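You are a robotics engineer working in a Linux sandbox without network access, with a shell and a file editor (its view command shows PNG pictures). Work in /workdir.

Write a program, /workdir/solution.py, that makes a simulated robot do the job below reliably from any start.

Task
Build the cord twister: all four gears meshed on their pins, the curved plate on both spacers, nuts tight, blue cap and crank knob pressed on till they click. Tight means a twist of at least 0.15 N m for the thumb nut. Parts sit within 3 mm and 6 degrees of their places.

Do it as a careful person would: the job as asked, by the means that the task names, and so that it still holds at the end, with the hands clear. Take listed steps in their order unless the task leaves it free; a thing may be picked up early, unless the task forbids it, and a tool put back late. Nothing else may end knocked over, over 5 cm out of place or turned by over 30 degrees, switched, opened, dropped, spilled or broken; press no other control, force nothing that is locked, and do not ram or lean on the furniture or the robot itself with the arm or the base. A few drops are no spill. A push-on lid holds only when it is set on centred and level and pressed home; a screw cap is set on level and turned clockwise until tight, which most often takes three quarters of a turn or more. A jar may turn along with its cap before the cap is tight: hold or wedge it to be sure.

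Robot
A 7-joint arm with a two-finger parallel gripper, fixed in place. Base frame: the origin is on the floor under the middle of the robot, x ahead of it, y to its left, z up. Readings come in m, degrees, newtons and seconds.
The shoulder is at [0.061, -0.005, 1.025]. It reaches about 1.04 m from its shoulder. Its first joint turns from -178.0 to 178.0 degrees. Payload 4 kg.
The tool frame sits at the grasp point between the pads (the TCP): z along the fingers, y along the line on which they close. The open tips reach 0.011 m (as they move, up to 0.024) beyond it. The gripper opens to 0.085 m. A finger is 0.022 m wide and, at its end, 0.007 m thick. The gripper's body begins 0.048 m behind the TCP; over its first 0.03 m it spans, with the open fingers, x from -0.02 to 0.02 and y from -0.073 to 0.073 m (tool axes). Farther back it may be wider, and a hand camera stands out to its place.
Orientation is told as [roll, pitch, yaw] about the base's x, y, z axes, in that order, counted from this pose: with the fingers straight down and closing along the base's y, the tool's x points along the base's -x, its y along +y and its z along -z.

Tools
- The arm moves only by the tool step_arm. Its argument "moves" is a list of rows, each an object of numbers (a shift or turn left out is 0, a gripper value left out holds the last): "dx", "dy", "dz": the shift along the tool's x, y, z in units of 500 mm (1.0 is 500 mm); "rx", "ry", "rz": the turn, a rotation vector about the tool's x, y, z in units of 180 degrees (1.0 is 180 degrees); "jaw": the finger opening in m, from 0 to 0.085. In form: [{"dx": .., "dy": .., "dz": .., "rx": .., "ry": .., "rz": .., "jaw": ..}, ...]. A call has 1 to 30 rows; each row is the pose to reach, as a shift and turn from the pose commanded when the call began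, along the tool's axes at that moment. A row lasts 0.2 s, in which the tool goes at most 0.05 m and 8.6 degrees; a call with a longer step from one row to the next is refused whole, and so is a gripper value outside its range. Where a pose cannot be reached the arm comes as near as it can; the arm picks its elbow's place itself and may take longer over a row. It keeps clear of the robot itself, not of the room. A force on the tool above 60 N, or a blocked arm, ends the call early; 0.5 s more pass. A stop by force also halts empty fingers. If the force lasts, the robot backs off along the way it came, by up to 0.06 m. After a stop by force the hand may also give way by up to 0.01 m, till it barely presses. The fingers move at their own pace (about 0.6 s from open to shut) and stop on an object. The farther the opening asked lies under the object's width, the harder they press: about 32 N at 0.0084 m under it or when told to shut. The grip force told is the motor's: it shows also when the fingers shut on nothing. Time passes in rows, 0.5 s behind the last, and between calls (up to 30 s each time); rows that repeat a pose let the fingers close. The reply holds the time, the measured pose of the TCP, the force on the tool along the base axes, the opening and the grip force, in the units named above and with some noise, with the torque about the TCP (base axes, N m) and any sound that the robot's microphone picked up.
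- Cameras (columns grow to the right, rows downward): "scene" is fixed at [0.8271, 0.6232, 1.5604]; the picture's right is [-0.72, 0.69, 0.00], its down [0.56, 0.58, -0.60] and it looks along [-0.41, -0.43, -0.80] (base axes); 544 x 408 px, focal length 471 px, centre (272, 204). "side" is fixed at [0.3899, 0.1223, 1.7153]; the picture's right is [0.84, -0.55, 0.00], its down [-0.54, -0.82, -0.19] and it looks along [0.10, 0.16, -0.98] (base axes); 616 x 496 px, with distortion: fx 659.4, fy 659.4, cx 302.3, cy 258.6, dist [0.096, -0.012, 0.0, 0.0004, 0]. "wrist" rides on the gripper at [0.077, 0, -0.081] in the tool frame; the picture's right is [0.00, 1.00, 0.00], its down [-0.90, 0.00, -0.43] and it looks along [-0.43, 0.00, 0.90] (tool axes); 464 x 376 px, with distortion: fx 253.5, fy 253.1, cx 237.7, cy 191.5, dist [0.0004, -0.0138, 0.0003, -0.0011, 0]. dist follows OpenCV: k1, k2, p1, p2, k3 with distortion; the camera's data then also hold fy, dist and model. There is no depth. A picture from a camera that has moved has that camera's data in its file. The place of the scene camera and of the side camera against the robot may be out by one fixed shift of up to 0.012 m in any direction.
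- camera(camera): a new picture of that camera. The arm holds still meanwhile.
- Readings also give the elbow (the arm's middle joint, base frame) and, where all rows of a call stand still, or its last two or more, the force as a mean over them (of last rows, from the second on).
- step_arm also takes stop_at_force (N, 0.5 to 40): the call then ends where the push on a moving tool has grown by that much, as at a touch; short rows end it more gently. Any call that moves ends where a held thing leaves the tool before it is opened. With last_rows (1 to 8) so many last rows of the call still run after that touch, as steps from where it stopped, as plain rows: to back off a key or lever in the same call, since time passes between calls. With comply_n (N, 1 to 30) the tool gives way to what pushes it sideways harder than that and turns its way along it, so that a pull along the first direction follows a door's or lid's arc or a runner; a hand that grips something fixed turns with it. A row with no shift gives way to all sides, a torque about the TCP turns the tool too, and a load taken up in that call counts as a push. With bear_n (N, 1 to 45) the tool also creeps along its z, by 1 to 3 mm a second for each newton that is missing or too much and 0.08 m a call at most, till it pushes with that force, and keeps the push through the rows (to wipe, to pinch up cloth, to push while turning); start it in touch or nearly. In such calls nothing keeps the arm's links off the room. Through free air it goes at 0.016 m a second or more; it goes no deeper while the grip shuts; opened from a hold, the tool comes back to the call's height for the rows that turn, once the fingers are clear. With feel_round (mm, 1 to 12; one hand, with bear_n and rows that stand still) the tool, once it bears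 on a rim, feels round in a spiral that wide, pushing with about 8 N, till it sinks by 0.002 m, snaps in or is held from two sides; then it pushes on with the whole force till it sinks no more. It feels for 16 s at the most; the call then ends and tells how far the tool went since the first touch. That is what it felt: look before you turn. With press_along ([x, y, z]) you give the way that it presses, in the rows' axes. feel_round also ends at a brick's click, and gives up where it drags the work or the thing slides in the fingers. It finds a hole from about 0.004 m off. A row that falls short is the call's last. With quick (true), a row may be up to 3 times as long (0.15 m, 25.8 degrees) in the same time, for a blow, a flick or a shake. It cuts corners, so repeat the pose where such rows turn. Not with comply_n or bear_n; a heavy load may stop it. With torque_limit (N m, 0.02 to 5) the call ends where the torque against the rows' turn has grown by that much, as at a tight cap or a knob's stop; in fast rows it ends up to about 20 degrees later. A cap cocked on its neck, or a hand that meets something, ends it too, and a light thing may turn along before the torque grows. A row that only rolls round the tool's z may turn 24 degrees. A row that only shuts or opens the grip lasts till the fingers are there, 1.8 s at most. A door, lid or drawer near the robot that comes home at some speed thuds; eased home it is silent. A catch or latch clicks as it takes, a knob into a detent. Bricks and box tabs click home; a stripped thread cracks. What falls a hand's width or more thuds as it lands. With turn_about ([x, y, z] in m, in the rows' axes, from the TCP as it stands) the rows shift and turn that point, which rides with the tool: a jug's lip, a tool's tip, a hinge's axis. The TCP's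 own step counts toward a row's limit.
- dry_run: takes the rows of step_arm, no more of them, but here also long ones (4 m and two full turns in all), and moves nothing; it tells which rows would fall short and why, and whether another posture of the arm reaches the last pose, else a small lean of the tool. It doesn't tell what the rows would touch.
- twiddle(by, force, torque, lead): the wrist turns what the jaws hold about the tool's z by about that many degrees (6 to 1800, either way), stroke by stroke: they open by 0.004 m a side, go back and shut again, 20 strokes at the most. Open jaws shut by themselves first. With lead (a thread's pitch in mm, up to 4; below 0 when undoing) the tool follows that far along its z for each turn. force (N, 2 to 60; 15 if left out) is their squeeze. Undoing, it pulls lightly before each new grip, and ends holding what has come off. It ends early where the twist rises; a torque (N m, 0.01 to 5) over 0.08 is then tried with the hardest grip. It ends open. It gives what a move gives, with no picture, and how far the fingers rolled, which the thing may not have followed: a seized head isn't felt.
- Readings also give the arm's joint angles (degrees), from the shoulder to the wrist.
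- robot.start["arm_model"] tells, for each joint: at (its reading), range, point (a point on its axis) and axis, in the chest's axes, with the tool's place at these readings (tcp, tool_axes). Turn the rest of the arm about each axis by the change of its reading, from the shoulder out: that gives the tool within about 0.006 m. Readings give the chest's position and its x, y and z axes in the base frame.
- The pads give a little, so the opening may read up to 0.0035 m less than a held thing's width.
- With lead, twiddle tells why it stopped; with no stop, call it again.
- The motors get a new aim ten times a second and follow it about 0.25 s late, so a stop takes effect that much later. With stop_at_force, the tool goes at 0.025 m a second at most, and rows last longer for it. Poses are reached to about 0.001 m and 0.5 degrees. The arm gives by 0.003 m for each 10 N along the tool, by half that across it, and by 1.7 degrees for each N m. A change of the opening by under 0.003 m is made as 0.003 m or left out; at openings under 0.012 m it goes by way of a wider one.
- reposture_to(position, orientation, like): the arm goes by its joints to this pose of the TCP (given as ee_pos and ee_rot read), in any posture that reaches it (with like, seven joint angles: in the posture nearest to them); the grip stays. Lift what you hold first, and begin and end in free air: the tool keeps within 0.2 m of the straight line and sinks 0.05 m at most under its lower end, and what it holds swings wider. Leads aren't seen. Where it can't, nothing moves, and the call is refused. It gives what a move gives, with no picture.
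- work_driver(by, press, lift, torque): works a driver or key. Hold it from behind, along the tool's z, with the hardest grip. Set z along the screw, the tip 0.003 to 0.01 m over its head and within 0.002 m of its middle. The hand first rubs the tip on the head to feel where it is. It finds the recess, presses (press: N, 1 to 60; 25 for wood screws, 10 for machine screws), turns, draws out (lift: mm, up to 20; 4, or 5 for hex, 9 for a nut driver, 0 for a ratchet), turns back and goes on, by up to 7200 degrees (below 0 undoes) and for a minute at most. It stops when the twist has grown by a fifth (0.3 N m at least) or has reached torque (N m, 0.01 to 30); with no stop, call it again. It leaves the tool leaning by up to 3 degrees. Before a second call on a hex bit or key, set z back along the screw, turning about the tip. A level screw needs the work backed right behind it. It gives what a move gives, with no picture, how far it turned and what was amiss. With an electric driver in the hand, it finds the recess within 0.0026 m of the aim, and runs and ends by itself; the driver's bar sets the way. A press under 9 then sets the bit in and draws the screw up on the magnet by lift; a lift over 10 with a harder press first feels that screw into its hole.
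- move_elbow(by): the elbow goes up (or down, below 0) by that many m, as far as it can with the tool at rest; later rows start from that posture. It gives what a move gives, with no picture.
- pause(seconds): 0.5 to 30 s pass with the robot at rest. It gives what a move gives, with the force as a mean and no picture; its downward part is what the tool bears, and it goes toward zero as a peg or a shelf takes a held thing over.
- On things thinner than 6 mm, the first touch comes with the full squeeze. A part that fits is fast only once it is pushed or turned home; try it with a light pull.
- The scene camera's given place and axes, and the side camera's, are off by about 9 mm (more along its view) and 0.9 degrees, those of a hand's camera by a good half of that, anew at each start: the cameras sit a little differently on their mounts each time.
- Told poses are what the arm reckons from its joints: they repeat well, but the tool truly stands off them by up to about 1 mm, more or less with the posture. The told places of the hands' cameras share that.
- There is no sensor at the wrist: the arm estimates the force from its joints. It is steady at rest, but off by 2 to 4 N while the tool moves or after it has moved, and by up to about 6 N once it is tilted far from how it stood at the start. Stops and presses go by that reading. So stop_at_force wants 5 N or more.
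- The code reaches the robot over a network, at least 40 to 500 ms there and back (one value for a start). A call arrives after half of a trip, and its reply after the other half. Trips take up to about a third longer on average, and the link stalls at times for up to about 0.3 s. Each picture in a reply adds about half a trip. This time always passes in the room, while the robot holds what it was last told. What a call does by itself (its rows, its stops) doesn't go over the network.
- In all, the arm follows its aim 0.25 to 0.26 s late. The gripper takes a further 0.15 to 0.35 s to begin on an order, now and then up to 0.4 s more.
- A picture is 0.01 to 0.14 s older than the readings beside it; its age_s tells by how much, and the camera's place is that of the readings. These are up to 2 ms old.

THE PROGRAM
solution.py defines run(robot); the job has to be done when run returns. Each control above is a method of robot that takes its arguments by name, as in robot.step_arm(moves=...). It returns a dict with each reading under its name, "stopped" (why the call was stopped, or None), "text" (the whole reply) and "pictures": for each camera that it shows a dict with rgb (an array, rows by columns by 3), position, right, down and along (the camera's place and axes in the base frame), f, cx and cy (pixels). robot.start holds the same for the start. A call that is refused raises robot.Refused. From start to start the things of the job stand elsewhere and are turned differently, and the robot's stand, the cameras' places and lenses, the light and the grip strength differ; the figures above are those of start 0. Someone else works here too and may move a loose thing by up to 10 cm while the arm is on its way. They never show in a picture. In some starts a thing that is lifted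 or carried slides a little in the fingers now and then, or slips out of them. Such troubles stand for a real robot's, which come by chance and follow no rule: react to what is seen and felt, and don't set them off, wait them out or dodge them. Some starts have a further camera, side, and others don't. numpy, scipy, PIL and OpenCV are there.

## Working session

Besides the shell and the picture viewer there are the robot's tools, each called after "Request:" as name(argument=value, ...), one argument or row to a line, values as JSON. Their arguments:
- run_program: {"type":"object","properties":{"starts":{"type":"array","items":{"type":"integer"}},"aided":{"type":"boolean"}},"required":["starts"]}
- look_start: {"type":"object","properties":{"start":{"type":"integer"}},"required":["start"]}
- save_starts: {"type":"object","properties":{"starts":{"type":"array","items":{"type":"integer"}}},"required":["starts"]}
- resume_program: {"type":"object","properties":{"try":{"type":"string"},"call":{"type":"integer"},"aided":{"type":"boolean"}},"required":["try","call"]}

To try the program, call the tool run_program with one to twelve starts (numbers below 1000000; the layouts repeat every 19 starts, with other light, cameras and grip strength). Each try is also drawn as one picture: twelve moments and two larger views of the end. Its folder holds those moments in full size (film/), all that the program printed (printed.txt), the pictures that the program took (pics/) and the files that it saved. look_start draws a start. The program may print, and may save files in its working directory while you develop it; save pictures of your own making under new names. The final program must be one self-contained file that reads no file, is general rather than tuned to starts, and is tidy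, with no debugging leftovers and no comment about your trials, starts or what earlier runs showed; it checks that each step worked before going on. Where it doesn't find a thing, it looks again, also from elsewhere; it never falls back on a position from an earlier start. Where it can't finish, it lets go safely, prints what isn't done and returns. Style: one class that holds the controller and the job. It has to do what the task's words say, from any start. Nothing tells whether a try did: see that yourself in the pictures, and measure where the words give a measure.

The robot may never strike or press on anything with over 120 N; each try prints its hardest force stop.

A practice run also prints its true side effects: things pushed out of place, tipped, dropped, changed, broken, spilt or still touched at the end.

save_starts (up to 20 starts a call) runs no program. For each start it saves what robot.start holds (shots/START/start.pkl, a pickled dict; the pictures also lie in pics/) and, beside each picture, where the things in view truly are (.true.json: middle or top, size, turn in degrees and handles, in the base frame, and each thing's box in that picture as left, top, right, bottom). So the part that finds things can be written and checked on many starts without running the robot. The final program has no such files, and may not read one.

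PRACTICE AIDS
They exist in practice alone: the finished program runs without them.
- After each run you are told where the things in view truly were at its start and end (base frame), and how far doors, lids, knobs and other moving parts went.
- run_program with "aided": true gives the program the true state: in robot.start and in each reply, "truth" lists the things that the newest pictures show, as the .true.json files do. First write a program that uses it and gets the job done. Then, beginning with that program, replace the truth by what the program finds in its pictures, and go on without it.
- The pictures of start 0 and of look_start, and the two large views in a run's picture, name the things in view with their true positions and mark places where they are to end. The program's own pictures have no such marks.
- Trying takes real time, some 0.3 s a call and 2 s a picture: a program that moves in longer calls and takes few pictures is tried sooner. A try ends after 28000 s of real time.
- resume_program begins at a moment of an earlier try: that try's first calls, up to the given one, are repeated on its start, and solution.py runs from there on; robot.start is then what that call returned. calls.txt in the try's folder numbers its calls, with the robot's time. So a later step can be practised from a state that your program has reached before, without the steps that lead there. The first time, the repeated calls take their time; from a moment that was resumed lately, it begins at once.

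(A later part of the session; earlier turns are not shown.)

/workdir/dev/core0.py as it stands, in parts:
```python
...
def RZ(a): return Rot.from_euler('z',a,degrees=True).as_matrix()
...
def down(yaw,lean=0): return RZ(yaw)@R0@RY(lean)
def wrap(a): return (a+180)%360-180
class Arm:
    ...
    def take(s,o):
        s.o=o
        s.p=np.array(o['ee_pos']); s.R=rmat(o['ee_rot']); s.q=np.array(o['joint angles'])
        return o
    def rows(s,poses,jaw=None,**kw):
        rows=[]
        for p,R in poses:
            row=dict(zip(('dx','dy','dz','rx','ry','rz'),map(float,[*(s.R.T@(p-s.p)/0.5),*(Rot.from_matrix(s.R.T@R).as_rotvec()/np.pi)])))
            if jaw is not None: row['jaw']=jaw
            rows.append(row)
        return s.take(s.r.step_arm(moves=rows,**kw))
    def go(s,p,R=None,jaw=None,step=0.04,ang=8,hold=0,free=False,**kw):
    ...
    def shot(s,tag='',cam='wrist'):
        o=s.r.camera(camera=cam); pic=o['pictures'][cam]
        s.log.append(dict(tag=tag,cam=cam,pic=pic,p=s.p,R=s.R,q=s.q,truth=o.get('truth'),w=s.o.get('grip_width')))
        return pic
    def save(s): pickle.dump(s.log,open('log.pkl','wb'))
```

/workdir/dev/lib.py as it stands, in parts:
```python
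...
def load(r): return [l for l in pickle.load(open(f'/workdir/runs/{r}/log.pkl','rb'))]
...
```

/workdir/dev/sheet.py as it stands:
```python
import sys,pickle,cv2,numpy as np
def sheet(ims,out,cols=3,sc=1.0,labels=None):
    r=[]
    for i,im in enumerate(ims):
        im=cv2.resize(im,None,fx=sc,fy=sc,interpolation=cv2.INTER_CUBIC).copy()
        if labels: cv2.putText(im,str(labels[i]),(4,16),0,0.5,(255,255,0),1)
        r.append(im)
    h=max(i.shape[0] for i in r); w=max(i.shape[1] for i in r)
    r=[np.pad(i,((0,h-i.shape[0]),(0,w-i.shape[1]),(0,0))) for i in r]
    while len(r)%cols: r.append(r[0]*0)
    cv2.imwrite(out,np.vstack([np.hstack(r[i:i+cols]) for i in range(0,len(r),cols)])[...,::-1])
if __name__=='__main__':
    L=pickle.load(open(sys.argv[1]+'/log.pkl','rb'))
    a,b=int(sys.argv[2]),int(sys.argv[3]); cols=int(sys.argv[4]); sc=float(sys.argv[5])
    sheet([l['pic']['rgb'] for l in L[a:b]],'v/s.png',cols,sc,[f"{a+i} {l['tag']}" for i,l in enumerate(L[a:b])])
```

```bash
cd /workdir && cat dev/lib.py dev/core0.py dev/t8.py dev/t9.py; cat tr.py
```

```text
import sys,glob,pickle,json,time
sys.path.insert(0,'/workdir/dev')
from sheet import sheet
for _f in sorted(glob.glob('/workdir/src/[a-w]_*.py')): exec(compile(open(_f).read(),_f,'exec'))
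np.set_printoptions(precision=2,suppress=True,linewidth=170)
def overlay(view,items,sc=4,pad=12,box=None):
    P=[]
    for solids,local in items:
        e=visible_edges(solids,inverse(local)[:3,3]); uv,n=trace(view,local,e); P.append(uv[in_sight(view,uv,0)])
    uv=np.vstack(P)
    if box is None:
        if not len(uv): return np.zeros((10,10,3),np.uint8)
        lo=np.maximum(uv.min(0)-pad,0).astype(int); hi=(uv.max(0)+pad).astype(int)
    else: lo,hi=np.array(box[:2]),np.array(box[2:])
    im=view.rgb[lo[1]:hi[1],lo[0]:hi[0]].clip(0,255).astype(np.uint8)
    if sc>20: sc=sc/max(im.shape[:2])
    im=cv2.resize(im,None,fx=sc,fy=sc,interpolation=cv2.INTER_CUBIC)
    for q in ((uv-lo+0.5)*sc-0.5): cv2.circle(im,tuple(np.round(q).astype(int).tolist()),1,(0,255,0),-1)
    return im
def shapefit(build,g0,gs,layout,v0,vs,reaches=(4,3,2,2,1.5,1.5,1.5,1.2,1.2,1.2)):
    """joint fit of shape numbers g (nearest-edge derivative) and layout values"""
    from scipy.spatial import cKDTree
    g=np.array(g0,float); v=np.array(v0,float); x0=np.r_[g,v]; sig=np.r_[gs,vs]; n=len(g)
    for reach in reaches:
        S=build(g); SS=[build(g+0.05*r) for r in np.eye(n)]; E=layout(v); M=[layout(v+0.02*r) for r in np.eye(len(v))]
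        H=np.diag(1/sig**2); b=(x0-np.r_[g,v])/sig**2; sh=[]
        for k,(view,_,local) in enumerate(E):
            eye=inverse(local)[:3,3]; e=visible_edges(S,eye); uv,nm=trace(view,local,e); ok=in_sight(view,uv); e,uv,nm=e[ok],uv[ok],nm[ok]
            if len(e)<5: continue
            off,con=seek_edges(view,uv,nm,reach); J=np.zeros((len(e),len(sig)))
            for j in range(n):
                e2=visible_edges(SS[j],eye); d,i=cKDTree(e2[:,:3]).query(e[:,:3]); dd=e2[i,:3]-e[:,:3]; tt=unit(e[:,3:]+e2[i,3:]); dd-=tt*(dd*tt).sum(1)[:,None]
                dd[np.linalg.norm(dd,axis=1)>0.12*MM]=0
                J[:,j]=((pixels(view,apply(local,e[:,:3]+dd))-uv)*nm).sum(1)/0.05
            for j,o in enumerate(M):
                if not np.array_equal(o[k][2],local): J[:,n+j]=((pixels(view,apply(o[k][2],e[:,:3]))-uv)*nm).sum(1)/0.02
            tr=con**2/(con**2+0.13**2); w=tr/(1+(off/(0.4*reach))**2)
            H+=J.T@(J*w[:,None]); b+=J.T@(w*off); sh.append(np.mean(tr*np.exp(-.5*(off/.7)**2)))
        d=1.2*np.linalg.solve(H,b); g+=d[:n]; v+=d[n:]
    return g,v,np.array(sh)
def load(r): return [l for l in pickle.load(open(f'/workdir/runs/{r}/log.pkl','rb'))]
def rough_free():
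    m=np.ones((376,464),np.uint8)
    cv2.fillPoly(m,[np.array([(0,376),(0,290),(40,285),(90,225),(150,225),(150,290),(105,376)]),np.array([(464,376),(464,290),(415,285),(360,225),(305,225),(305,290),(350,376)])],0)
    return m>0
def calibrated(r):
    L=load(r); x=np.load(f'/workdir/dev/x_{r}.npy'); V=[]
    for l in L[:-1]:
        v=make_view(l['pic']); v.free=rough_free(); v.told=shifted(v.told,-x[12:]); v.pose=nudged(v.told,x[:6]); v.tag=l['tag']; V.append(v)
    T=L[-1]['truth']; pl=[t for t in T if 'plate' in t['name']][0]; U=turn([0,0,pl['yaw']+90]); c=np.array(pl['centre'])-U@[0.2,0.03,0]; c[2]=0.75
    return V,T,frame(c,U)
RUNS=['005_start1','005_start5','005_start13','005_start15','005_start17','005_start18']
def kind_of(name):
    for k in KINDS:
        if k.name==name or (k is PLATE and 'plate' in name): return k
def felt_white(v,F):
    g=np.stack(np.meshgrid(np.arange(-.23,.23,.005),np.arange(-.09,.09,.005),[.009]),-1).reshape(-1,3)
    uv=project(v,apply(F,g)); uv=uv[in_sight(v,uv)]
    if len(uv)<50: return None
    c=sample(v.rgb,uv[None])[0]; lg=np.log(c+8); k=np.abs(lg[:,0]-lg[:,2])<0.3
    return np.median(c[k],0) if k.sum()>30 else None
import numpy as np, cv2, pickle, time, os
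from scipy.spatial.transform import Rotation as Rot
R0=np.diag([-1.,1.,-1.])
def rmat(rpy): return Rot.from_euler('xyz',rpy,degrees=True).as_matrix()@R0
def rpy_of(R): return Rot.from_matrix(R@R0).as_euler('xyz',degrees=True)
def RZ(a): return Rot.from_euler('z',a,degrees=True).as_matrix()
def RY(a): return Rot.from_euler('y',a,degrees=True).as_matrix()
def down(yaw,lean=0): return RZ(yaw)@R0@RY(lean)
def wrap(a): return (a+180)%360-180
class Arm:
    def __init__(s,robot):
        s.r=robot; s.take(robot.start); s.log=[]
    def take(s,o):
        s.o=o
        s.p=np.array(o['ee_pos']); s.R=rmat(o['ee_rot']); s.q=np.array(o['joint angles'])
        return o
    def rows(s,poses,jaw=None,**kw):
        rows=[]
        for p,R in poses:
            row=dict(zip(('dx','dy','dz','rx','ry','rz'),map(float,[*(s.R.T@(p-s.p)/0.5),*(Rot.from_matrix(s.R.T@R).as_rotvec()/np.pi)])))
            if jaw is not None: row['jaw']=jaw
            rows.append(row)
        return s.take(s.r.step_arm(moves=rows,**kw))
    def go(s,p,R=None,jaw=None,step=0.04,ang=8,hold=0,free=False,**kw):
        p=np.array(p,float); R=s.R if R is None else R
        for k in range(6):
            D=Rot.from_matrix(s.R.T@R)
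            q=D.as_quat(); tw=np.degrees(2*np.arctan2(q[2],q[3])); tw=wrap(tw)
            sw=Rot.from_matrix(D.as_matrix()@RZ(-tw)).as_rotvec(degrees=True)
            if free:
                az=lambda v: np.degrees(np.arctan2(v[1],v[0]-0.06))
                j=s.q[6]-tw-(az(p)-az(s.p))
                tw+= j-wrap(j)
            n=max(1,int(np.ceil(np.linalg.norm(p-s.p)/step)),int(np.ceil(np.hypot(np.linalg.norm(sw),tw)/ang)))
            m=min(n,20 if n>30-hold else 30)
            o=s.rows([(s.p+(p-s.p)*i/n, s.R@Rot.from_rotvec(sw*i/n,degrees=True).as_matrix()@RZ(tw*i/n)) for i in list(range(1,m+1))+[m]*hold],jaw,**kw)
            if o['stopped']: print('STOP',o['stopped']); return o
            if m==n: return o
    def shot(s,tag='',cam='wrist'):
        o=s.r.camera(camera=cam); pic=o['pictures'][cam]
        s.log.append(dict(tag=tag,cam=cam,pic=pic,p=s.p,R=s.R,q=s.q,truth=o.get('truth'),w=s.o.get('grip_width')))
        return pic
    def save(s): pickle.dump(s.log,open('log.pkl','wb'))
from lib import *
def stereo_points(a,b,floor,top=0.11):
    base=b.pose[:3,3]-a.pose[:3,3]; ex=unit(base); ez=unit(-UP+ex*ex[2]); axes=np.c_[ex,np.cross(ez,ex),ez]
    f=230.; n=460; B=np.linalg.norm(base); H=a.pose[2,3]-floor
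    u,v=np.meshgrid(np.arange(n)-n/2,np.arange(n)-n/2); d0=int(f*B/H)-6; nd=16*int(np.ceil((f*B/(H-top)-d0)/16))
    ims=[];ok=[]
    for view,s in((a,d0/2),(b,-d0/2)):
        uv=pixels(view,np.dstack([(u+s)/f,v/f,np.ones_like(u)])@(view.pose[:3,:3].T@axes).T)
        m=in_sight(view,uv); im=np.log(sample(cv2.GaussianBlur(view.rgb,(0,0),0.6),uv)+20); ok.append(m); ims.append(im)
    both=ok[0]&ok[1]; ims[1]+=np.median((ims[0]-ims[1])[both],axis=0)
    ims=[np.pad((np.clip((i-3)*97,0,255)*m[...,None]).astype(np.uint8),((0,0),(nd,0),(0,0))) for i,m in zip(ims,ok)]
    bs=5; d=cv2.StereoSGBM_create(0,nd,bs,P1=12*3*bs*bs,P2=80*3*bs*bs,disp12MaxDiff=1,preFilterCap=31,uniquenessRatio=8,speckleWindowSize=80,speckleRange=1,mode=cv2.STEREO_SGBM_MODE_HH).compute(*ims)[:,nd:]/16
    col=np.clip(np.round(u+n/2-d).astype(int),0,n-1); good=(d>0.5)&ok[0]&np.take_along_axis(ok[1],col,1)
    z=f*B/(d+d0); P=np.dstack([(u+d0/2)/f*z,v/f*z,z])[good]
    return P@axes.T+a.pose[:3,3]
ims=[]
for r in RUNS:
    V,T,F=calibrated(r); t=time.time(); M=[]
    for a,b in zip(V[:7],V[1:8]):
        P=apply(inverse(F),stereo_points(a,b,0.75)); i=np.round((P[:,:2]+[.44,.25])/.002).astype(int); k=(i>=0).all(1)&(i<[440,250]).all(1)
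        m=np.full((250,440),-1.); np.maximum.at(m,(i[k,1],i[k,0]),P[k,2]); m[m==-1]=np.nan; M.append(m)
    print(time.time()-t)
    import warnings; warnings.simplefilter('ignore'); h=np.nanmedian(M,0)
    im=cv2.applyColorMap((np.clip((np.nan_to_num(h)+.005)/0.07,0,1)*255).astype(np.uint8),cv2.COLORMAP_TURBO)[...,::-1].copy(); im[np.isnan(h)]=0
    ims.append(im[::-1])
sheet(ims,'v/s.png',2,1.8)
from lib import *
ims=[];lab=[];rng=np.random.default_rng(1)
for r in RUNS:
    V,T,F=calibrated(r); W=np.median([w for w in [felt_white(v,F) for v in V[:8]] if w is not None],0)
    for v in V: w=felt_white(v,F); v.white=(W if w is None else W*w.mean()/W.mean()).astype(np.float32)
    todo=sorted([t for t in T if t.get('tilt',0)>5],key=lambda t:np.dot(t['centre'],F[:3,0]))
    for j,t in enumerate(todo):
        k=kind_of(t['name']); vs=V[14+2*j:16+2*j]; t0=time.time()
        c=np.array(t['centre'])+rng.normal(0,.002,3)
        if k is HOOK_GEAR: c[2]-=.012
        P,s=best_pose(vs,k,c,(.012,.012,.006) if k in(KNOB,HOOK_GEAR) else (.007,.007,.006),(0,14,27,45,60,75,90,105,130,155,180))
        m=apply(P,[0,0,k.top/2]); tt=np.concatenate([tints(sample(v.rgb,project(v,apply(P,k.core))[None]),v.white)[0] for v in vs])
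        print(r[4:],k.name[:9],'true tilt',t['tilt'],'fit %.1f'%tilt_of(P),'score %.2f'%s,(m-t['centre'])*1000,'%.1fs'%(time.time()-t0),np.median(tt,0),tt.std(0))
        for v in vs: ims.append(overlay(v,[(k.solids,inverse(v.pose)@P)],sc=200,pad=6))
sheet(ims,'v/s.png',8)
import json,glob,pickle,sys
for s in map(int,sys.argv[1:]):
    d=pickle.load(open(f'shots/{s}/start.pkl','rb'))
    print('==',s,d['ee_pos'],list(d['pictures']))
    seen={}
    for c in ['scene','side','wrist']:
        try: t=json.load(open(f'shots/{s}/pics/000_{c}.true.json'))
        except: continue
        for th in t['things']:
            seen.setdefault((th['name'],tuple(th.get('centre',[]))),[th,[]])[1].append(c[:2])
    for (n,c),(th,cs) in sorted(seen.items()):
        print(' ',n[:11],*c,'y',th.get('yaw'),'t',th.get('tilt'), {k:v for k,v in th.items() if k not in('name','centre','size','yaw','tilt','foot_top_z','box')} or '', th.get('size') if 'yaw' not in th or 'felt' in n else '')
```

View /workdir/start0/pics/000_scene.png

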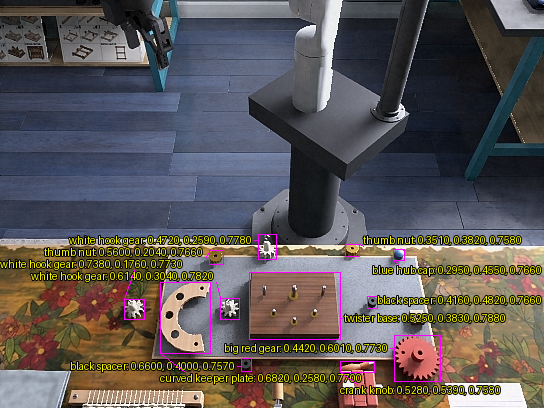

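View /workdir/start0/pics/000_wrist.png

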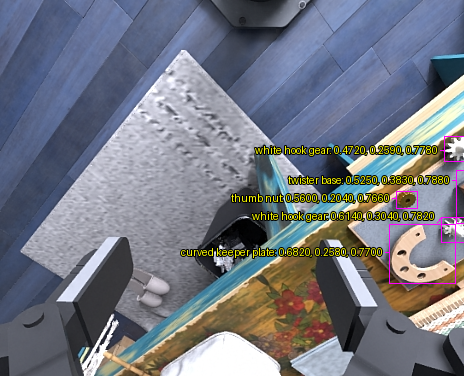

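```bash
cd /workdir && python3 tr.py 0 1 && cat dev/t4.py dev/sheet.py && tail -30 solution.py && python3 - <<'E'
import pickle
d=pickle.load(open('shots/0/start.pkl','rb'))
print(d.keys()); print(d['arm_model']); print(d['text'][:1500])
E
```

```text
== 0 [0.4545, -0.0716, 1.0521] ['scene', 'wrist', 'side']
  big red gea 0.442 0.601 0.773 y -62.0 t 0  
  black space 0.416 0.482 0.766 y 80.0 t 0  
  black space 0.66 0.4 0.757 y -173.0 t 0  
  blue hub ca 0.295 0.455 0.766 y -131.0 t 0  
  crank knob 0.528 0.539 0.758 y 61.0 t 90  
  curved keep 0.682 0.258 0.77 y -135.0 t 0  
  thumb nut 0.351 0.382 0.758 y -17.0 t 13  
  thumb nut 0.56 0.204 0.766 y -58.0 t 0  
  twister bas 0.525 0.383 0.788 y -45.0 t 0  
  white hook  0.472 0.259 0.778 y -40.0 t 27  
  white hook  0.614 0.304 0.782 y 165.0 t 0  
  white hook  0.738 0.176 0.773 y -89.0 t 0  
== 1 [0.17, 0.4091, 1.0753] ['scene', 'wrist', 'side']
  big red gea 0.409 0.491 0.773 y 16.0 t 0  
  black space 0.246 0.506 0.757 y 12.0 t 0  
  black space 0.377 0.65 0.757 y -154.0 t 0  
  blue hub ca 0.351 0.437 0.766 y 71.0 t 0  
  crank knob 0.433 0.35 0.767 y 63.0 t 90  
  curved keep 0.682 0.258 0.77 y -135.0 t 0  
  thumb nut 0.596 0.462 0.761 y -30.0 t 49  
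  thumb nut 0.642 0.129 0.762 y 46.0 t 90  
  twister bas 0.525 0.383 0.788 y -45.0 t 0  
  white hook  0.461 0.29 0.782 y -55.0 t 0  
  white hook  0.572 0.202 0.782 y -33.0 t 0  
  white hook  0.748 0.169 0.773 y -139.0 t 0  
from lib import *
def build(g):
    ay,R,sx,sy,hs,hp,ha,w1,w2,ln,wd,hsh,ang,hth,hw,rp,rs,ra,bev=g
    S=[slab(box_outline(ln,wd),-16,0,bev)]
    S.append(lathe([(w1,0),(w1,hw)],[(w1,hw)],(0,ay)))
    S.append(lathe([(ra,hw),(ra,hsh-1),(3,hsh),(3,ha-1),(2,ha)],[(2,ha),(3,ha-1),(ra,hsh-1)],(0,ay)))
    for a in (90-ang,90,90+ang):
        at=direction(a)[:2]*R+[0,ay]
        S+=[lathe([(w2,0),(w2,hw)],[(w2,hw)],at),lathe([(rp,hw),(rp,hp-1),(rp-1,hp)],[(rp-1,hp),(rp,hp-1)],at)]
    for s in(-1,1): S.append(lathe([(rs,0),(rs,hs-1),(rs-1,hs)],[(rs,0),(rs,hth),(rs-1,hs),(rs,hs-1)],(s*sx,sy)))
    return S
g0=[-12,52,54.2,-14.9,30,16,37,9,6,159.5,123.5,29.2,45,20.3,.3,2.9,3,4,1.5]
for r in ['005_start1','005_start5','005_start13','005_start15','005_start17','005_start18']:
    L=load(r); T=L[-1]['truth']; b=[t for t in T if 'base' in t['name']][0]
    off=np.mean([l['pic']['position']-l['p']-l['R']@[0.077,0,-0.0813] for l in L[:-1]],0)
    V=[make_view(l['pic']) for l in L[1:7]+L[8:11]]
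    for v in V: v.free=rough_free(); v.told=shifted(v.told,-off)
    B0=frame([*b['centre'][:2],0.781],turn([0,0,b['yaw']])); S=build(g0)
    x,sh=fit_edges(lambda x:[(v,S[:1],inverse(nudged(v.told,x[:6]))@nudged(B0,x[6:12])) for v in V],np.zeros(12),[5,5,5,1,1,1,1,1,1,1,1,1],reaches=(14,12,10,8,6,5,4,3,2))
    lay=lambda x:[(v,None,inverse(nudged(nudged(v.told,x[:6]),x[12+6*i:18+6*i]))@nudged(B0,x[6:12])) for i,v in enumerate(V)]
    x=np.r_[x,np.zeros(54)]
    g,x,sh=shapefit(build,g0,[3]*len(g0),lay,x,[5,5,5,1,1,1,5,5,5,1,1,2]+[.2,.2,.2,.03,.03,.03]*9,reaches=(3,2,2,1.5,1.5,1.5,1.2,1.2))
    print(r,g,'\n   ',x[:12],sh,x[12:].reshape(-1,6).std(0))
    np.save(f'dev/x_{r}.npy',np.r_[x[:12],off])
import sys,pickle,cv2,numpy as np
def sheet(ims,out,cols=3,sc=1.0,labels=None):
    r=[]
    for i,im in enumerate(ims):
        im=cv2.resize(im,None,fx=sc,fy=sc,interpolation=cv2.INTER_CUBIC).copy()
        if labels: cv2.putText(im,str(labels[i]),(4,16),0,0.5,(255,255,0),1)
        r.append(im)
    h=max(i.shape[0] for i in r); w=max(i.shape[1] for i in r)
    r=[np.pad(i,((0,h-i.shape[0]),(0,w-i.shape[1]),(0,0))) for i in r]
    while len(r)%cols: r.append(r[0]*0)
    cv2.imwrite(out,np.vstack([np.hstack(r[i:i+cols]) for i in range(0,len(r),cols)])[...,::-1])
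if __name__=='__main__':
    L=pickle.load(open(sys.argv[1]+'/log.pkl','rb'))
    a,b=int(sys.argv[2]),int(sys.argv[3]); cols=int(sys.argv[4]); sc=float(sys.argv[5])
    sheet([l['pic']['rgb'] for l in L[a:b]],'v/s.png',cols,sc,[f"{a+i} {l['tag']}" for i,l in enumerate(L[a:b])])
    R=down(ang-90,18); cam=R@np.array([0.077,0,-0.081])
    us=np.linspace(-.32,.32,8)
    if (a.p-c)@U[:,0]>0: us=us[::-1]
    for i,u in enumerate(us):
        p=c+U@[u,(-0.04,0.06)[i%2],0.27]-cam
        if i==0: rep(p,R)
        else: a.go(p,R,step=0.048)
        a.shot('survey')
    print('survey',a.o['t'],time.time()-t0)
    b=np.array([t for t in T if 'base' in t['name']][0]['centre'])
    for dy,lean in((0,0),(100,10),(-100,10)):
        R=down(ang-90+dy,lean); p=b+[0,0,0.085]+R[:,0]*[1,1,0]*(-0.02)
        if dy==0: a.go(p,R,step=0.048)
        elif dy==100: rep(p,R)
        else:
            t=a.o['t']; a.go(p,R,free=True,ang=24,quick=True,hold=1); print('quick',a.o['t']-t,a.o['joint angles'])
        a.shot('base')
    for w in (0.05,0.02,0.0):
        t=a.o['t']; a.rows([(a.p,a.R)],jaw=w); print('jaw',w,a.o['t']-t,a.o['grip_width'],a.o['gripper_force']); a.shot('jaw')
    a.go(a.p,down(ang-90),free=True,ang=24,quick=True,jaw=0.085)
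    todo=[t for t in T if t.get('tilt',0)>5]
    todo.sort(key=lambda t:np.dot(t['centre'],U[:,0]))
    for t in todo:
        q=np.array(t['centre']); az=np.degrees(np.arctan2(q[1],q[0]-.06))
        R=down(az+180,8); out=RZ(az)[:,0]
        p=np.array([q[0],q[1],0.85])-out*0.015
        a.go(p,R,free=True,step=0.048); a.shot(t['name']+' A')
        a.go(p-out*0.085,R,step=0.048); a.shot(t['name']+' B')
    print('end',a.o['t'],time.time()-t0,t0)
    a.log.append(dict(tag='truth',truth=T)); a.save()
dict_keys(['stopped', 'text', 't', 'ee_pos', 'ee_rot', 'force', 'ft_torque', 'grip_width', 'gripper_force', 'joint angles', 'elbow', 'chest position', 'chest axes', 'pictures', 'arm_model'])
{'at': [11.13, 13.43, 27.85, 91.23, -6.54, 76.85, -162.68], 'range': [[-175.0, 175.0], [-126.0, 126.0], [-175.0, 175.0], [2.0, 145.0], [-175.0, 175.0], [-117.0, 117.0], [-175.0, 175.0]], 'point': [[0.06, 0.0, -0.1284], [0.061, -0.0053, 0.0], [0.1102, -0.0021, 0.2046], [0.1599, 0.0134, 0.4086], [0.3553, -0.0416, 0.3607], [0.4537, -0.0725, 0.3368], [0.4541, -0.072, 0.1693]], 'axis': [[0.0, 0.0, 1.0], [-0.1931, 0.9812, 0.0], [-0.2279, -0.0448, -0.9727], [0.2752, 0.9552, -0.1085], [-0.9289, 0.2933, 0.2262], [0.3016, 0.9534, 0.0025], [-0.0021, -0.002, 1.0]], 'slides': [False, False, False, False, False, False, False], 'tcp': [0.4544, -0.0717, 0.0273], 'tool_axes': [[-1.0, 0.0041, -0.0021], [0.0041, 1.0, 0.002], [0.0021, 0.002, -1.0]]}
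t: 0.0
ee_pos: [0.4545, -0.0716, 1.0521]
ee_rot: [0.1, -0.1, -0.2]
force: [0.0, 0.0, 0.0]
ft_torque: [0.0, 0.0, 0.0]
grip_width: 0.0851
gripper_force: 0.1
joint angles: [11.1, 13.4, 27.9, 91.2, -6.5, 76.8, -162.7]
elbow: [0.16, 0.0131, 1.433]
chest position: [0.0, -0.0002, 1.0249]
chest axes: [[1.0, 0.0004, 0.0], [-0.0004, 1.0, 0.0], [0.0, 0.0, 1.0]]
```

```bash
cd /workdir && python3 - <<'E'
import json,numpy as np
for s in range(19):
    seen={}
    for c in ['scene','side','wrist']:
        try: t=json.load(open(f'shots/{s}/pics/000_{c}.true.json'))
        except: continue
        for th in t['things']: seen[(th['name'],tuple(th.get('centre',[])))]=th
    T=list(seen.values())
    b=[t for t in T if 'base' in t['name']][0]
    r=lambda t:np.hypot(t['centre'][0]-.06,t['centre'][1])
    print(s,len(T),'base r%.2f az%.0f yaw%.0f'%(r(b),np.degrees(np.arctan2(b['centre'][1],b['centre'][0]-.06)),b['yaw']),'rmax %.2f'%max(map(r,T)),[(t['name'].split()[-1],t['tilt']) for t in T if t.get('tilt',0)>3 and 'knob' not in t['name']], 'far',[(t['name'][:9],round(r(t),2)) for t in T if r(t)>0.72])
E
```

```text
0 12 base r0.60 az39 yaw-45 rmax 0.72 [('gear', 27), ('nut', 13)] far [('black spa', np.float64(0.72))]
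1 12 base r0.60 az39 yaw-45 rmax 0.72 [('nut', 90), ('nut', 49)] far [('black spa', np.float64(0.72))]
2 12 base r0.60 az39 yaw-45 rmax 0.73 [('gear', 23), ('nut', 49)] far [('black spa', np.float64(0.73)), ('thumb nut', np.float64(0.72))]
3 12 base r0.62 az29 yaw-44 rmax 0.73 [('gear', 10)] far [('black spa', np.float64(0.73)), ('curved ke', np.float64(0.72))]
4 13 base r0.60 az39 yaw-45 rmax 0.72 [('gear', 19)] far [('crank kno', np.float64(0.72))]
5 12 base r0.58 az64 yaw-45 rmax 0.75 [('gear', 26), ('nut', 52), ('cap', 90)] far [('big red g', np.float64(0.75))]
6 14 base r0.61 az35 yaw-45 rmax 0.80 [('cap', 90)] far [('white hoo', np.float64(0.8)), ('counter k', np.float64(0.76))]
7 13 base r0.55 az36 yaw-134 rmax 0.71 [] far []
8 13 base r0.60 az44 yaw-45 rmax 0.75 [('nut', 44)] far [('white hoo', np.float64(0.75)), ('crank kno', np.float64(0.73))]
9 15 base r0.55 az39 yaw-45 rmax 0.77 [('gear', 22)] far [('index car', np.float64(0.77)), ('sponge', np.float64(0.75))]
10 12 base r0.61 az35 yaw-44 rmax 0.74 [('gear', 23), ('gear', 23)] far [('white hoo', np.float64(0.74)), ('thumb nut', np.float64(0.73))]
11 13 base r0.64 az32 yaw-134 rmax 0.73 [('nut', 14)] far [('thumb nut', np.float64(0.73))]
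12 16 base r0.56 az33 yaw-45 rmax 0.71 [] far []
13 12 base r0.60 az37 yaw-136 rmax 0.74 [('gear', 10), ('spacer', 90), ('nut', 13)] far [('thumb nut', np.float64(0.74))]
14 12 base r0.62 az32 yaw-46 rmax 0.79 [('gear', 25)] far [('white hoo', np.float64(0.79)), ('white hoo', np.float64(0.73))]
15 14 base r0.67 az40 yaw-162 rmax 0.84 [('spacer', 90), ('nut', 13)] far [('white hoo', np.float64(0.73)), ('white hoo', np.float64(0.77)), ('curved ke', np.float64(0.72)), ('thumb nut', np.float64(0.82)), ('blue hub ', np.float64(0.73)), ('winder cr', np.float64(0.84))]
16 12 base r0.60 az44 yaw-45 rmax 0.72 [('gear', 20)] far []
17 14 base r0.55 az18 yaw-177 rmax 0.73 [('gear', 22)] far [('blue hub ', np.float64(0.73)), ('winder cr', np.float64(0.73))]
18 14 base r0.56 az34 yaw-44 rmax 0.76 [('gear', 22), ('gear', 28), ('nut', 90)] far [('crank kno', np.float64(0.76)), ('winder cr', np.float64(0.75))]
```

```bash
cd /workdir && cat > dev/m1.py <<'E'
def tip(w): return (10.6+np.sqrt(57.49**2-(w*500-5.7)**2)-44)/1000
def run(robot):
    a=Arm(robot); T=robot.start['truth']
    def say(tag,o=None):
        o=o or a.o
        print(tag,'t%.0f'%o['t'],'z%.4f'%o['ee_pos'][2],'F',o['force'],'w',o['grip_width'],o['gripper_force'],'|',o['stopped'],'|',' / '.join(l for l in o['text'].split('\n') if l.split(':')[0] not in ('t','ee_pos','ee_rot','force','ft_torque','grip_width','gripper_force','joint angles','elbow','chest position','chest axes')))
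    get=lambda n:[t for t in T if n in t['name']]
    b=get('base')[0]; B=RZ(b['yaw']); b0=np.array([*b['centre'][:2],0.781]); az=np.degrees(np.arctan2(b0[1],b0[0]-.06))
    at=lambda xy,z=0: b0+B@np.array([xy[0],xy[1],z])/1000
    dr=lambda t: RZ(t)[:2,0]
    AX=np.array([0,-12.]); H=0.92
    near=lambda y,per=180:(az-180)+((y-(az-180)+per/2)%per-per/2)
    def over(p,R,jaw=None):
        a.go([*a.p[:2],max(H,a.p[2])]) if a.p[2]<H-.01 else 0
        a.go([p[0],p[1],H],R,free=True,jaw=jaw,step=.048)
    def pick(foot,yaw,w,tz):
        p=np.array(foot)+[0,0,tz+tip(w)]; R=down(yaw); over(p,R,w+.014)
        a.go(p+[0,0,.03],R); a.shot('pre'); a.go(p,R,step=.015,hold=1); a.rows([(a.p,a.R)],jaw=0.); say('grip'); a.go(p+[0,0,.04]); a.shot('held'); say('lift')
    def put(seat,yaw,w,tz,clear,f=10):
        p=seat+[0,0,tz+tip(w)]; R=down(yaw); over(p,R)
        a.go(p+[0,0,clear],R,hold=1); a.go(p+[0,0,clear],R,hold=1); a.shot('hover'); say('hover')
        o=a.go(p-[0,0,.004],R,step=.005,stop_at_force=f); say('down left %.1f'%((a.p[2]-p[2])*1000)); print(np.round((a.p-p)*1000,1))
        if a.p[2]>p[2]+.002:
            a.shot('stuck'); o=a.rows([(a.p,a.R)]*2,bear_n=12,feel_round=3); say('feel left %.1f'%((a.p[2]-p[2])*1000)); print(np.round((a.p-p)*1000,1))
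        a.shot('seated'); return p
    def leave(w):
        a.rows([(a.p,a.R)],jaw=w+.008); say('open'); a.go([*a.p[:2],H]); a.shot('after')
    R=down(az-180); p=at((60,-45),0); over(p,R,0.); a.go(p+[0,0,.035],R); a.go(p+[0,0,.015],R,step=.002,stop_at_force=6); say('touch %.1f'%((a.p[2]-.781)*1000))
    g=get('red')[0]; foot=np.array(g['centre'])-[0,0,.014]; alpha=b['yaw']-90; d=wrap(alpha-g['yaw'])
    pick(foot,az-180-d/2,.022,.012); put(at(AX,.4),az-180+d/2,.022,.012,.040); leave(.022)
    for g,beta in zip(get('hook'),(45,90,135)):
        foot=np.array(g['centre'])-[0,0,.023]; be=beta+b['yaw']; gam=be+180-36*(.5-(be-alpha)/15)
        y1=near(be+90); y0=near(y1-(gam-g['yaw']),36)
        pick(foot,y0,.014,.0115); put(at(AX+51.8*dr(beta),.4),y1,.014,.0115,.020); leave(.014)
    for g,beta in zip(get('spacer'),(-3,183)):
        foot=np.array(g['centre'])-[0,0,.007]
        pick(foot,az-180,.017,.003); put(at(AX+54*dr(beta),0),near(beta+b['yaw']),.017,.003,.034); leave(.017)
    g=get('plate')[0]; print(g); c=np.array(g['centre']); P=RZ(g['yaw']); org=c-P@[0,(67.9-17.1)/2000,0]; foot=org+P@[0,.0528,0]; foot[2]=.767
    d=wrap(b['yaw']-g['yaw']); y0=g['yaw']; y0=near(y0+d/2)-d/2
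    pick(foot,y0,.030,-.002); put(at(AX+[0,52.8],14),y0+d,.030,-.002,.036); leave(.030)
    for g,beta in zip(get('nut'),(-3,183)):
        foot=np.array(g['centre'])-[0,0,.007]
        pick(foot,az-180,.026,.005); put(at(AX+54*dr(beta),28),az-180,.026,.005,.008,f=6)
        a.take(robot.twiddle(by=1800,force=15,torque=.25,lead=1.0)); say('twiddle'); a.shot('twiddled')
        leave(.03)
    a.shot('end','scene'); a.save()
E
cat dev/core0.py dev/m1.py > solution.py; python3 tr.py 12
```

```text
== 12 [0.2927, 0.3546, 1.0985] ['scene', 'wrist', 'side']
  big red gea 0.446 0.433 0.773 y 135.0 t 0  
  black space 0.564 0.095 0.757 y 117.0 t 0  
  black space 0.57 0.192 0.766 y -169.0 t 0  
  blue hub ca 0.288 0.492 0.757 y -53.0 t 0  
  counter key 0.578 0.482 0.807 y None t None {'handles': [[0.578, 0.482, 0.811]], 'moves': 'slides', 'axis': [0.0, 0.0, -1.0], 'now': -0.0, 'shut_open': [0.0, 0.005]} None
  crank knob 0.342 0.366 0.767 y 129.0 t 90  
  curved keep 0.687 0.186 0.77 y -135.0 t 0  
  grey felt b 0.524 0.305 0.76 y -45.0 t 0  [0.5, 0.21, 0.02]
  number whee 0.56 0.495 0.777 y None t None {'moves': 'turns', 'axis': [-0.71, 0.71, 0.0], 'pivot': [0.563, 0.492, 0.777], 'now': -0.0, 'shut_open': [0.0, 360.0]} None
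  row counter 0.566 0.495 0.775 y -45.0 t 0  
  thumb nut 0.477 0.182 0.757 y 171.0 t 0  
  thumb nut 0.598 0.062 0.757 y -140.0 t 0  
  twister bas 0.529 0.31 0.788 y -45.0 t 0  
  white hook  0.396 0.343 0.782 y -25.0 t 0  
  white hook  0.676 0.301 0.782 y -122.0 t 0  
  white hook  0.744 0.104 0.773 y 51.0 t 0  
```

Request:
run_program(
  starts=[12],
  aided=true,
)

```text
start 12: the program ran to its end; ended at 376 s after 172 calls; force stops 0; side effects: none; picture: runs/006_start12/film.png
truly, at the start (base frame, m): twister base middle [0.529, 0.31, 0.788], turned -45.0 degrees; big red gear middle [0.446, 0.433, 0.773], turned 135.0 degrees; white hook gear middle [0.676, 0.301, 0.782], turned -122.0 degrees; white hook gear middle [0.396, 0.343, 0.782], turned -25.0 degrees; white hook gear middle [0.744, 0.104, 0.773], turned 51.0 degrees; black spacer middle [0.564, 0.095, 0.757], turned 117.0 degrees; black spacer middle [0.57, 0.192, 0.766], turned -169.0 degrees; curved keeper plate middle [0.687, 0.186, 0.77], turned -135.0 degrees; thumb nut middle [0.598, 0.062, 0.757], turned -140.0 degrees; thumb nut middle [0.477, 0.182, 0.757], turned 171.0 degrees; blue hub cap middle [0.288, 0.492, 0.757], turned -53.0 degrees; crank knob middle [0.342, 0.366, 0.767], turned 129.0 degrees; grey felt board middle [0.524, 0.305, 0.76], turned -45.0 degrees; counter key middle [0.578, 0.482, 0.807], slid to -0.0 (shut 0.0, open 0.005); number wheel middle [0.56, 0.495, 0.777], turned to -0.0 degrees (shut 0.0, open 360.0); row counter middle [0.566, 0.495, 0.775], turned -45.0 degrees
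truly, at the end (base frame, m): twister base middle [0.527, 0.305, 0.788], turned -46.0 degrees; big red gear middle [0.518, 0.297, 0.796], turned -135.0 degrees; white hook gear middle [0.571, 0.296, 0.805], turned -55.0 degrees; white hook gear middle [0.556, 0.333, 0.805], turned -118.0 degrees; white hook gear middle [0.519, 0.348, 0.805], turned -2.0 degrees; black spacer middle [0.554, 0.256, 0.788], turned 34.0 degrees; black spacer middle [0.478, 0.333, 0.788], turned 117.0 degrees; curved keeper plate middle [0.537, 0.314, 0.797], turned -46.0 degrees; thumb nut middle [0.554, 0.256, 0.812], turned 28.0 degrees; thumb nut middle [0.479, 0.333, 0.811], turned -3.0 degrees; blue hub cap middle [0.288, 0.492, 0.757], turned -53.0 degrees; crank knob middle [0.343, 0.365, 0.768], turned 133.0 degrees; grey felt board middle [0.525, 0.304, 0.76], turned -45.0 degrees; counter key middle [0.578, 0.482, 0.807], slid to -0.0 (shut 0.0, open 0.005); number wheel middle [0.56, 0.495, 0.777], turned to -0.0 degrees (shut 0.0, open 360.0); winder crank middle [0.676, 0.421, 0.837], turned to 0.0 degrees (shut 0.0, open 360.0)
truly, parts that move: counter key slides from 0 (shut) to 5 (open) mm: -0 at the start, -0 to -0 on the way, -0 at the end; number wheel turns from 0 (shut) to 360 (open) degrees: -0 at the start, -0 to -0 on the way, -0 at the end; winder crank turns from 0 (shut) to 360 (open) degrees: 0 at the start, 0 to 0 on the way, 0 at the end; winder spindle turns from 0 (shut) to 360 (open) degrees: 0 at the start, 0 to 0 on the way, 0 at the end
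got
[0.6 0.2 5.9]
feel left 1.1 t210 z0.8387 F [1.2, 0.1, -0.3] w 0.0249 22.9 | stopped in row 2: it sank and bears again, or is held from two sides; the commanded pose is now the measured one | mean force: [1.12, -0.55, 6.71] / joints allow a turn about the tool's z of: [230.0, -210.0] / the tool went since the first touch: [-0.0023, -0.0044, -0.001] / stopped in row 2: it sank and bears again, or is held from two sides; the commanded pose is now the measured one
[-1.5 -3.9  1.1]
twiddle t273 z0.8385 F [1.1, 0.7, -0.8] w 0.0384 0.1 | None | mean force: [1.17, 0.7, -0.76] / fingers rolled: 930.0 / strokes: 6
open t274 z0.8385 F [1.1, 0.8, -0.7] w 0.0384 0.1 | None | mean force: [1.1, 0.73, -0.73] / joints allow a turn about the tool's z of: [10.0, -360.0]
grip t287 z0.7826 F [-1.3, 2.4, 6.8] w 0.0268 22.5 | None | mean force: [-1.25, 2.02, 6.72] / joints allow a turn about the tool's z of: [240.0, -220.0]
lift t288 z0.8156 F [0.9, 0.9, -0.6] w 0.0268 22.8 | None | joints allow a turn about the tool's z of: [240.0, -220.0]
hover t293 z0.8450 F [1.1, 0.1, -0.2] w 0.0268 22.3 | None | joints allow a turn about the tool's z of: [210.0, -220.0]
STOP stopped in row 3: the force on the tool changed by as much as was asked; the commanded pose now lies on the row's line, as far along as the tool got
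down left 5.2 t295 z0.8428 F [0.9, 0.2, -0.3] w 0.0268 23.1 | stopped in row 3: the force on the tool changed by as much as was asked; the commanded pose now lies on the row's line, as far along as the tool got | joints allow a turn about the tool's z of: [210.0, -220.0] / stopped in row 3: the force on the tool changed by as much as was asked; the commanded pose now lies on the row's line, as far along as the tool got
[ 0.9 -0.1  5.2]
feel left -2.6 t310 z0.8350 F [1.2, 1.4, 0.2] w 0.0249 22.7 | stopped in row 2: it sank and bears again, or is held from two sides; the commanded pose is now the measured one | mean force: [0.47, 0.74, 7.09] / joints allow a turn about the tool's z of: [210.0, -230.0] / the tool went since the first touch: [-0.0018, -0.0049, -0.0047] / stopped in row 2: it sank and bears again, or is held from two sides; the commanded pose is now the measured one
[-1.3 -4.8 -2.6]
twiddle t373 z0.8329 F [0.7, 0.7, -0.7] w 0.0384 0.0 | None | mean force: [0.38, 0.5, -0.85] / fingers rolled: 910.0 / strokes: 6
open t374 z0.8329 F [0.4, 0.6, -0.8] w 0.0384 0.1 | None | mean force: [0.4, 0.65, -0.82] / joints allow a turn about the tool's z of: [20.0, -360.0]
```

```bash
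cd /workdir && sed -e 's/joints allow a turn[^/]*//; s/; the commanded pose now lies on the row.s line, as far along as the tool got//g; s/; the commanded pose is now the measured one//g' runs/006_start12/printed.txt | cut -c1-260 | grep -v '^STOP'; ls runs/006_start12
```

```text
touch 24.1 t8 z0.8051 F [0.4, -0.1, 1.6] w 0.0 18.4 | stopped in row 9: the force on the tool changed by as much as was asked | / stopped in row 9: the force on the tool changed by as much as was asked
grip t16 z0.7957 F [0.3, 1.3, 0.6] w 0.0217 23.2 | None | mean force: [0.41, 1.32, 0.6] / 
lift t17 z0.8347 F [1.2, 1.1, -0.4] w 0.0217 22.9 | None | 
hover t24 z0.8570 F [-0.6, 0.5, -0.3] w 0.0217 22.8 | None | 
down left 1.6 t27 z0.8188 F [-1.4, -0.6, 8.9] w 0.0217 22.8 | None | 
[-0.1 -0.1  1.6]
open t29 z0.8188 F [0.4, 0.8, -0.3] w 0.0308 0.0 | None | mean force: [0.39, 0.7, -0.06] / 
grip t37 z0.7946 F [-0.2, -0.1, 1.0] w 0.0131 22.8 | None | mean force: [-0.08, -0.19, 0.79] / 
lift t39 z0.8329 F [1.0, 0.1, 0.3] w 0.0131 23.0 | None | 
hover t47 z0.8373 F [0.6, 1.0, 0.5] w 0.0131 22.9 | None | 
down left 0.2 t49 z0.8172 F [-0.1, -0.2, 8.1] w 0.0131 22.7 | None | 
[0.1 0.5 0.2]
open t51 z0.8171 F [1.2, 0.6, 0.8] w 0.0228 0.0 | None | mean force: [1.15, 0.59, 0.89] / 
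grip t60 z0.7945 F [1.0, 0.9, 0.3] w 0.0131 22.9 | None | mean force: [0.95, 0.85, 0.15] / 
lift t62 z0.8347 F [1.5, 1.0, -0.9] w 0.0131 22.3 | None | 
hover t69 z0.8372 F [1.7, -0.4, -0.8] w 0.0131 23.6 | None | 
down left 0.4 t71 z0.8174 F [0.3, 2.0, 5.4] w 0.0131 22.3 | None | 
[-0.1  0.5  0.4]
open t73 z0.8173 F [0.7, 0.5, -1.0] w 0.0224 0.1 | None | mean force: [0.96, 0.73, -0.68] / 
grip t83 z0.7862 F [0.8, 1.7, 0.6] w 0.0137 22.5 | None | mean force: [0.89, 1.78, 0.29] / 
lift t84 z0.8235 F [0.8, 0.9, -0.4] w 0.0137 22.9 | None | 
hover t91 z0.8369 F [0.3, -0.6, 0.9] w 0.0137 22.9 | None | 
down left 0.9 t93 z0.8179 F [-1.2, -0.6, 8.1] w 0.0137 22.5 | None | 
[0.8 0.3 0.9]
open t95 z0.8179 F [0.8, 1.0, -0.2] w 0.0228 0.0 | None | mean force: [0.81, 1.07, -0.06] / 
grip t105 z0.7768 F [1.7, 0.8, -0.9] w 0.0167 22.5 | None | mean force: [1.59, 0.82, -0.95] / 
lift t106 z0.8169 F [0.2, 0.6, 0.1] w 0.0167 23.2 | None | 
hover t114 z0.8419 F [0.9, 0.4, -0.2] w 0.0167 22.8 | None | 
down left 19.9 t116 z0.8279 F [1.1, 0.5, 0.4] w 0.0167 22.6 | stopped in row 6: the force on the tool changed by as much as was asked | / stopped in row 6: the force on the tool changed by as much as was asked
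[-0.1  0.3 19.9]
feel left -0.7 t126 z0.8073 F [1.6, 1.0, 0.1] w 0.0167 22.7 | stopped in row 2: it sank and bears again, or is held from two sides | mean force: [1.5, 0.93, 6.33] / / the tool went since the first touch: [-0.0043, -0.0039, -0.0006] / stopped in row 2: it sank 
[-4.3 -3.5 -0.7]
open t128 z0.8072 F [0.6, 0.5, -0.6] w 0.0249 0.0 | None | mean force: [1.0, 0.64, -0.6] / 
grip t137 z0.7873 F [1.2, -0.4, 0.6] w 0.0156 22.7 | None | mean force: [1.14, -0.31, 0.75] / 
lift t138 z0.8257 F [1.0, 2.0, 0.0] w 0.0156 22.5 | None | 
hover t144 z0.8422 F [1.5, 0.8, 0.0] w 0.0156 23.1 | None | 
down left 31.0 t146 z0.8390 F [1.6, 1.1, 0.3] w 0.0156 23.1 | stopped in row 3: the force on the tool changed by as much as was asked | / stopped in row 3: the force on the tool changed by as much as was asked
[-0.5  0.3 31. ]
feel left 20.9 t150 z0.8289 F [0.6, 1.6, 1.2] w 0.0156 23.5 | stopped in row 2: it sank and bears again, or is held from two sides | mean force: [0.38, 0.87, 6.82] / / the tool went since the first touch: [-0.0007, -0.0021, -0.01] / stopped in row 2: it sank a
[-1.1 -1.9 20.9]
open t152 z0.8288 F [0.3, 1.7, 0.2] w 0.0253 0.0 | None | mean force: [0.4, 1.69, 0.46] / 
{'name': 'curved keeper plate', 'centre': [0.687, 0.186, 0.77], 'size': [0.136, 0.086, 0.006], 'yaw': -135.0, 'tilt': 0, 'foot_top_z': [0.767, 0.773]}
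grip t163 z0.7893 F [0.2, 0.4, 0.4] w 0.0319 22.7 | None | mean force: [0.37, 0.38, 0.37] / 
lift t164 z0.8274 F [1.0, 0.3, -1.8] w 0.0319 22.6 | None | 
hover t171 z0.8527 F [0.8, -0.5, -0.9] w 0.0319 22.7 | None | 
down left 16.7 t174 z0.8330 F [1.2, 0.9, 0.3] w 0.0319 23.0 | stopped in row 7: the force on the tool changed by as much as was asked | / stopped in row 7: the force on the tool changed by as much as was asked
[ 0.6 -0.5 16.7]
feel left -1.4 t181 z0.8149 F [-0.1, 0.8, 2.5] w 0.0325 22.5 | stopped in row 2: it sank and bears again, or is held from two sides | mean force: [0.39, 0.68, 6.65] / / the tool went since the first touch: [-0.0036, -0.0032, -0.0183] / stopped in row 2: it san
[-2.8 -3.1 -1.4]
open t183 z0.8139 F [-0.1, 0.6, 1.5] w 0.038 0.1 | None | mean force: [-0.03, 0.91, 2.04] / 
grip t192 z0.7828 F [-0.3, 1.2, 7.6] w 0.0268 22.8 | None | mean force: [-0.57, 0.82, 7.0] / 
lift t193 z0.8148 F [0.8, 0.0, 0.9] w 0.0268 22.6 | None | 
hover t198 z0.8452 F [0.8, 0.8, 0.1] w 0.0268 22.9 | None | 
down left 5.9 t200 z0.8435 F [1.1, 0.2, 0.2] w 0.0253 23.0 | stopped in row 3: the force on the tool changed by as much as was asked | / stopped in row 3: the force on the tool changed by as much as was asked
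[0.6 0.2 5.9]
feel left 1.1 t210 z0.8387 F [1.2, 0.1, -0.3] w 0.0249 22.9 | stopped in row 2: it sank and bears again, or is held from two sides | mean force: [1.12, -0.55, 6.71] / / the tool went since the first touch: [-0.0023, -0.0044, -0.001] / stopped in row 2: it sank
[-1.5 -3.9  1.1]
twiddle t273 z0.8385 F [1.1, 0.7, -0.8] w 0.0384 0.1 | None | mean force: [1.17, 0.7, -0.76] / fingers rolled: 930.0 / strokes: 6
open t274 z0.8385 F [1.1, 0.8, -0.7] w 0.0384 0.1 | None | mean force: [1.1, 0.73, -0.73] / 
grip t287 z0.7826 F [-1.3, 2.4, 6.8] w 0.0268 22.5 | None | mean force: [-1.25, 2.02, 6.72] / 
lift t288 z0.8156 F [0.9, 0.9, -0.6] w 0.0268 22.8 | None | 
hover t293 z0.8450 F [1.1, 0.1, -0.2] w 0.0268 22.3 | None | 
down left 5.2 t295 z0.8428 F [0.9, 0.2, -0.3] w 0.0268 23.1 | stopped in row 3: the force on the tool changed by as much as was asked | / stopped in row 3: the force on the tool changed by as much as was asked
[ 0.9 -0.1  5.2]
feel left -2.6 t310 z0.8350 F [1.2, 1.4, 0.2] w 0.0249 22.7 | stopped in row 2: it sank and bears again, or is held from two sides | mean force: [0.47, 0.74, 7.09] / / the tool went since the first touch: [-0.0018, -0.0049, -0.0047] / stopped in row 2: it sank
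[-1.3 -4.8 -2.6]
twiddle t373 z0.8329 F [0.7, 0.7, -0.7] w 0.0384 0.0 | None | mean force: [0.38, 0.5, -0.85] / fingers rolled: 910.0 / strokes: 6
open t374 z0.8329 F [0.4, 0.6, -0.8] w 0.0384 0.1 | None | mean force: [0.4, 0.65, -0.82] / 
calls.txt
film
film.png
log.pkl
pics
printed.txt
solution.py
```

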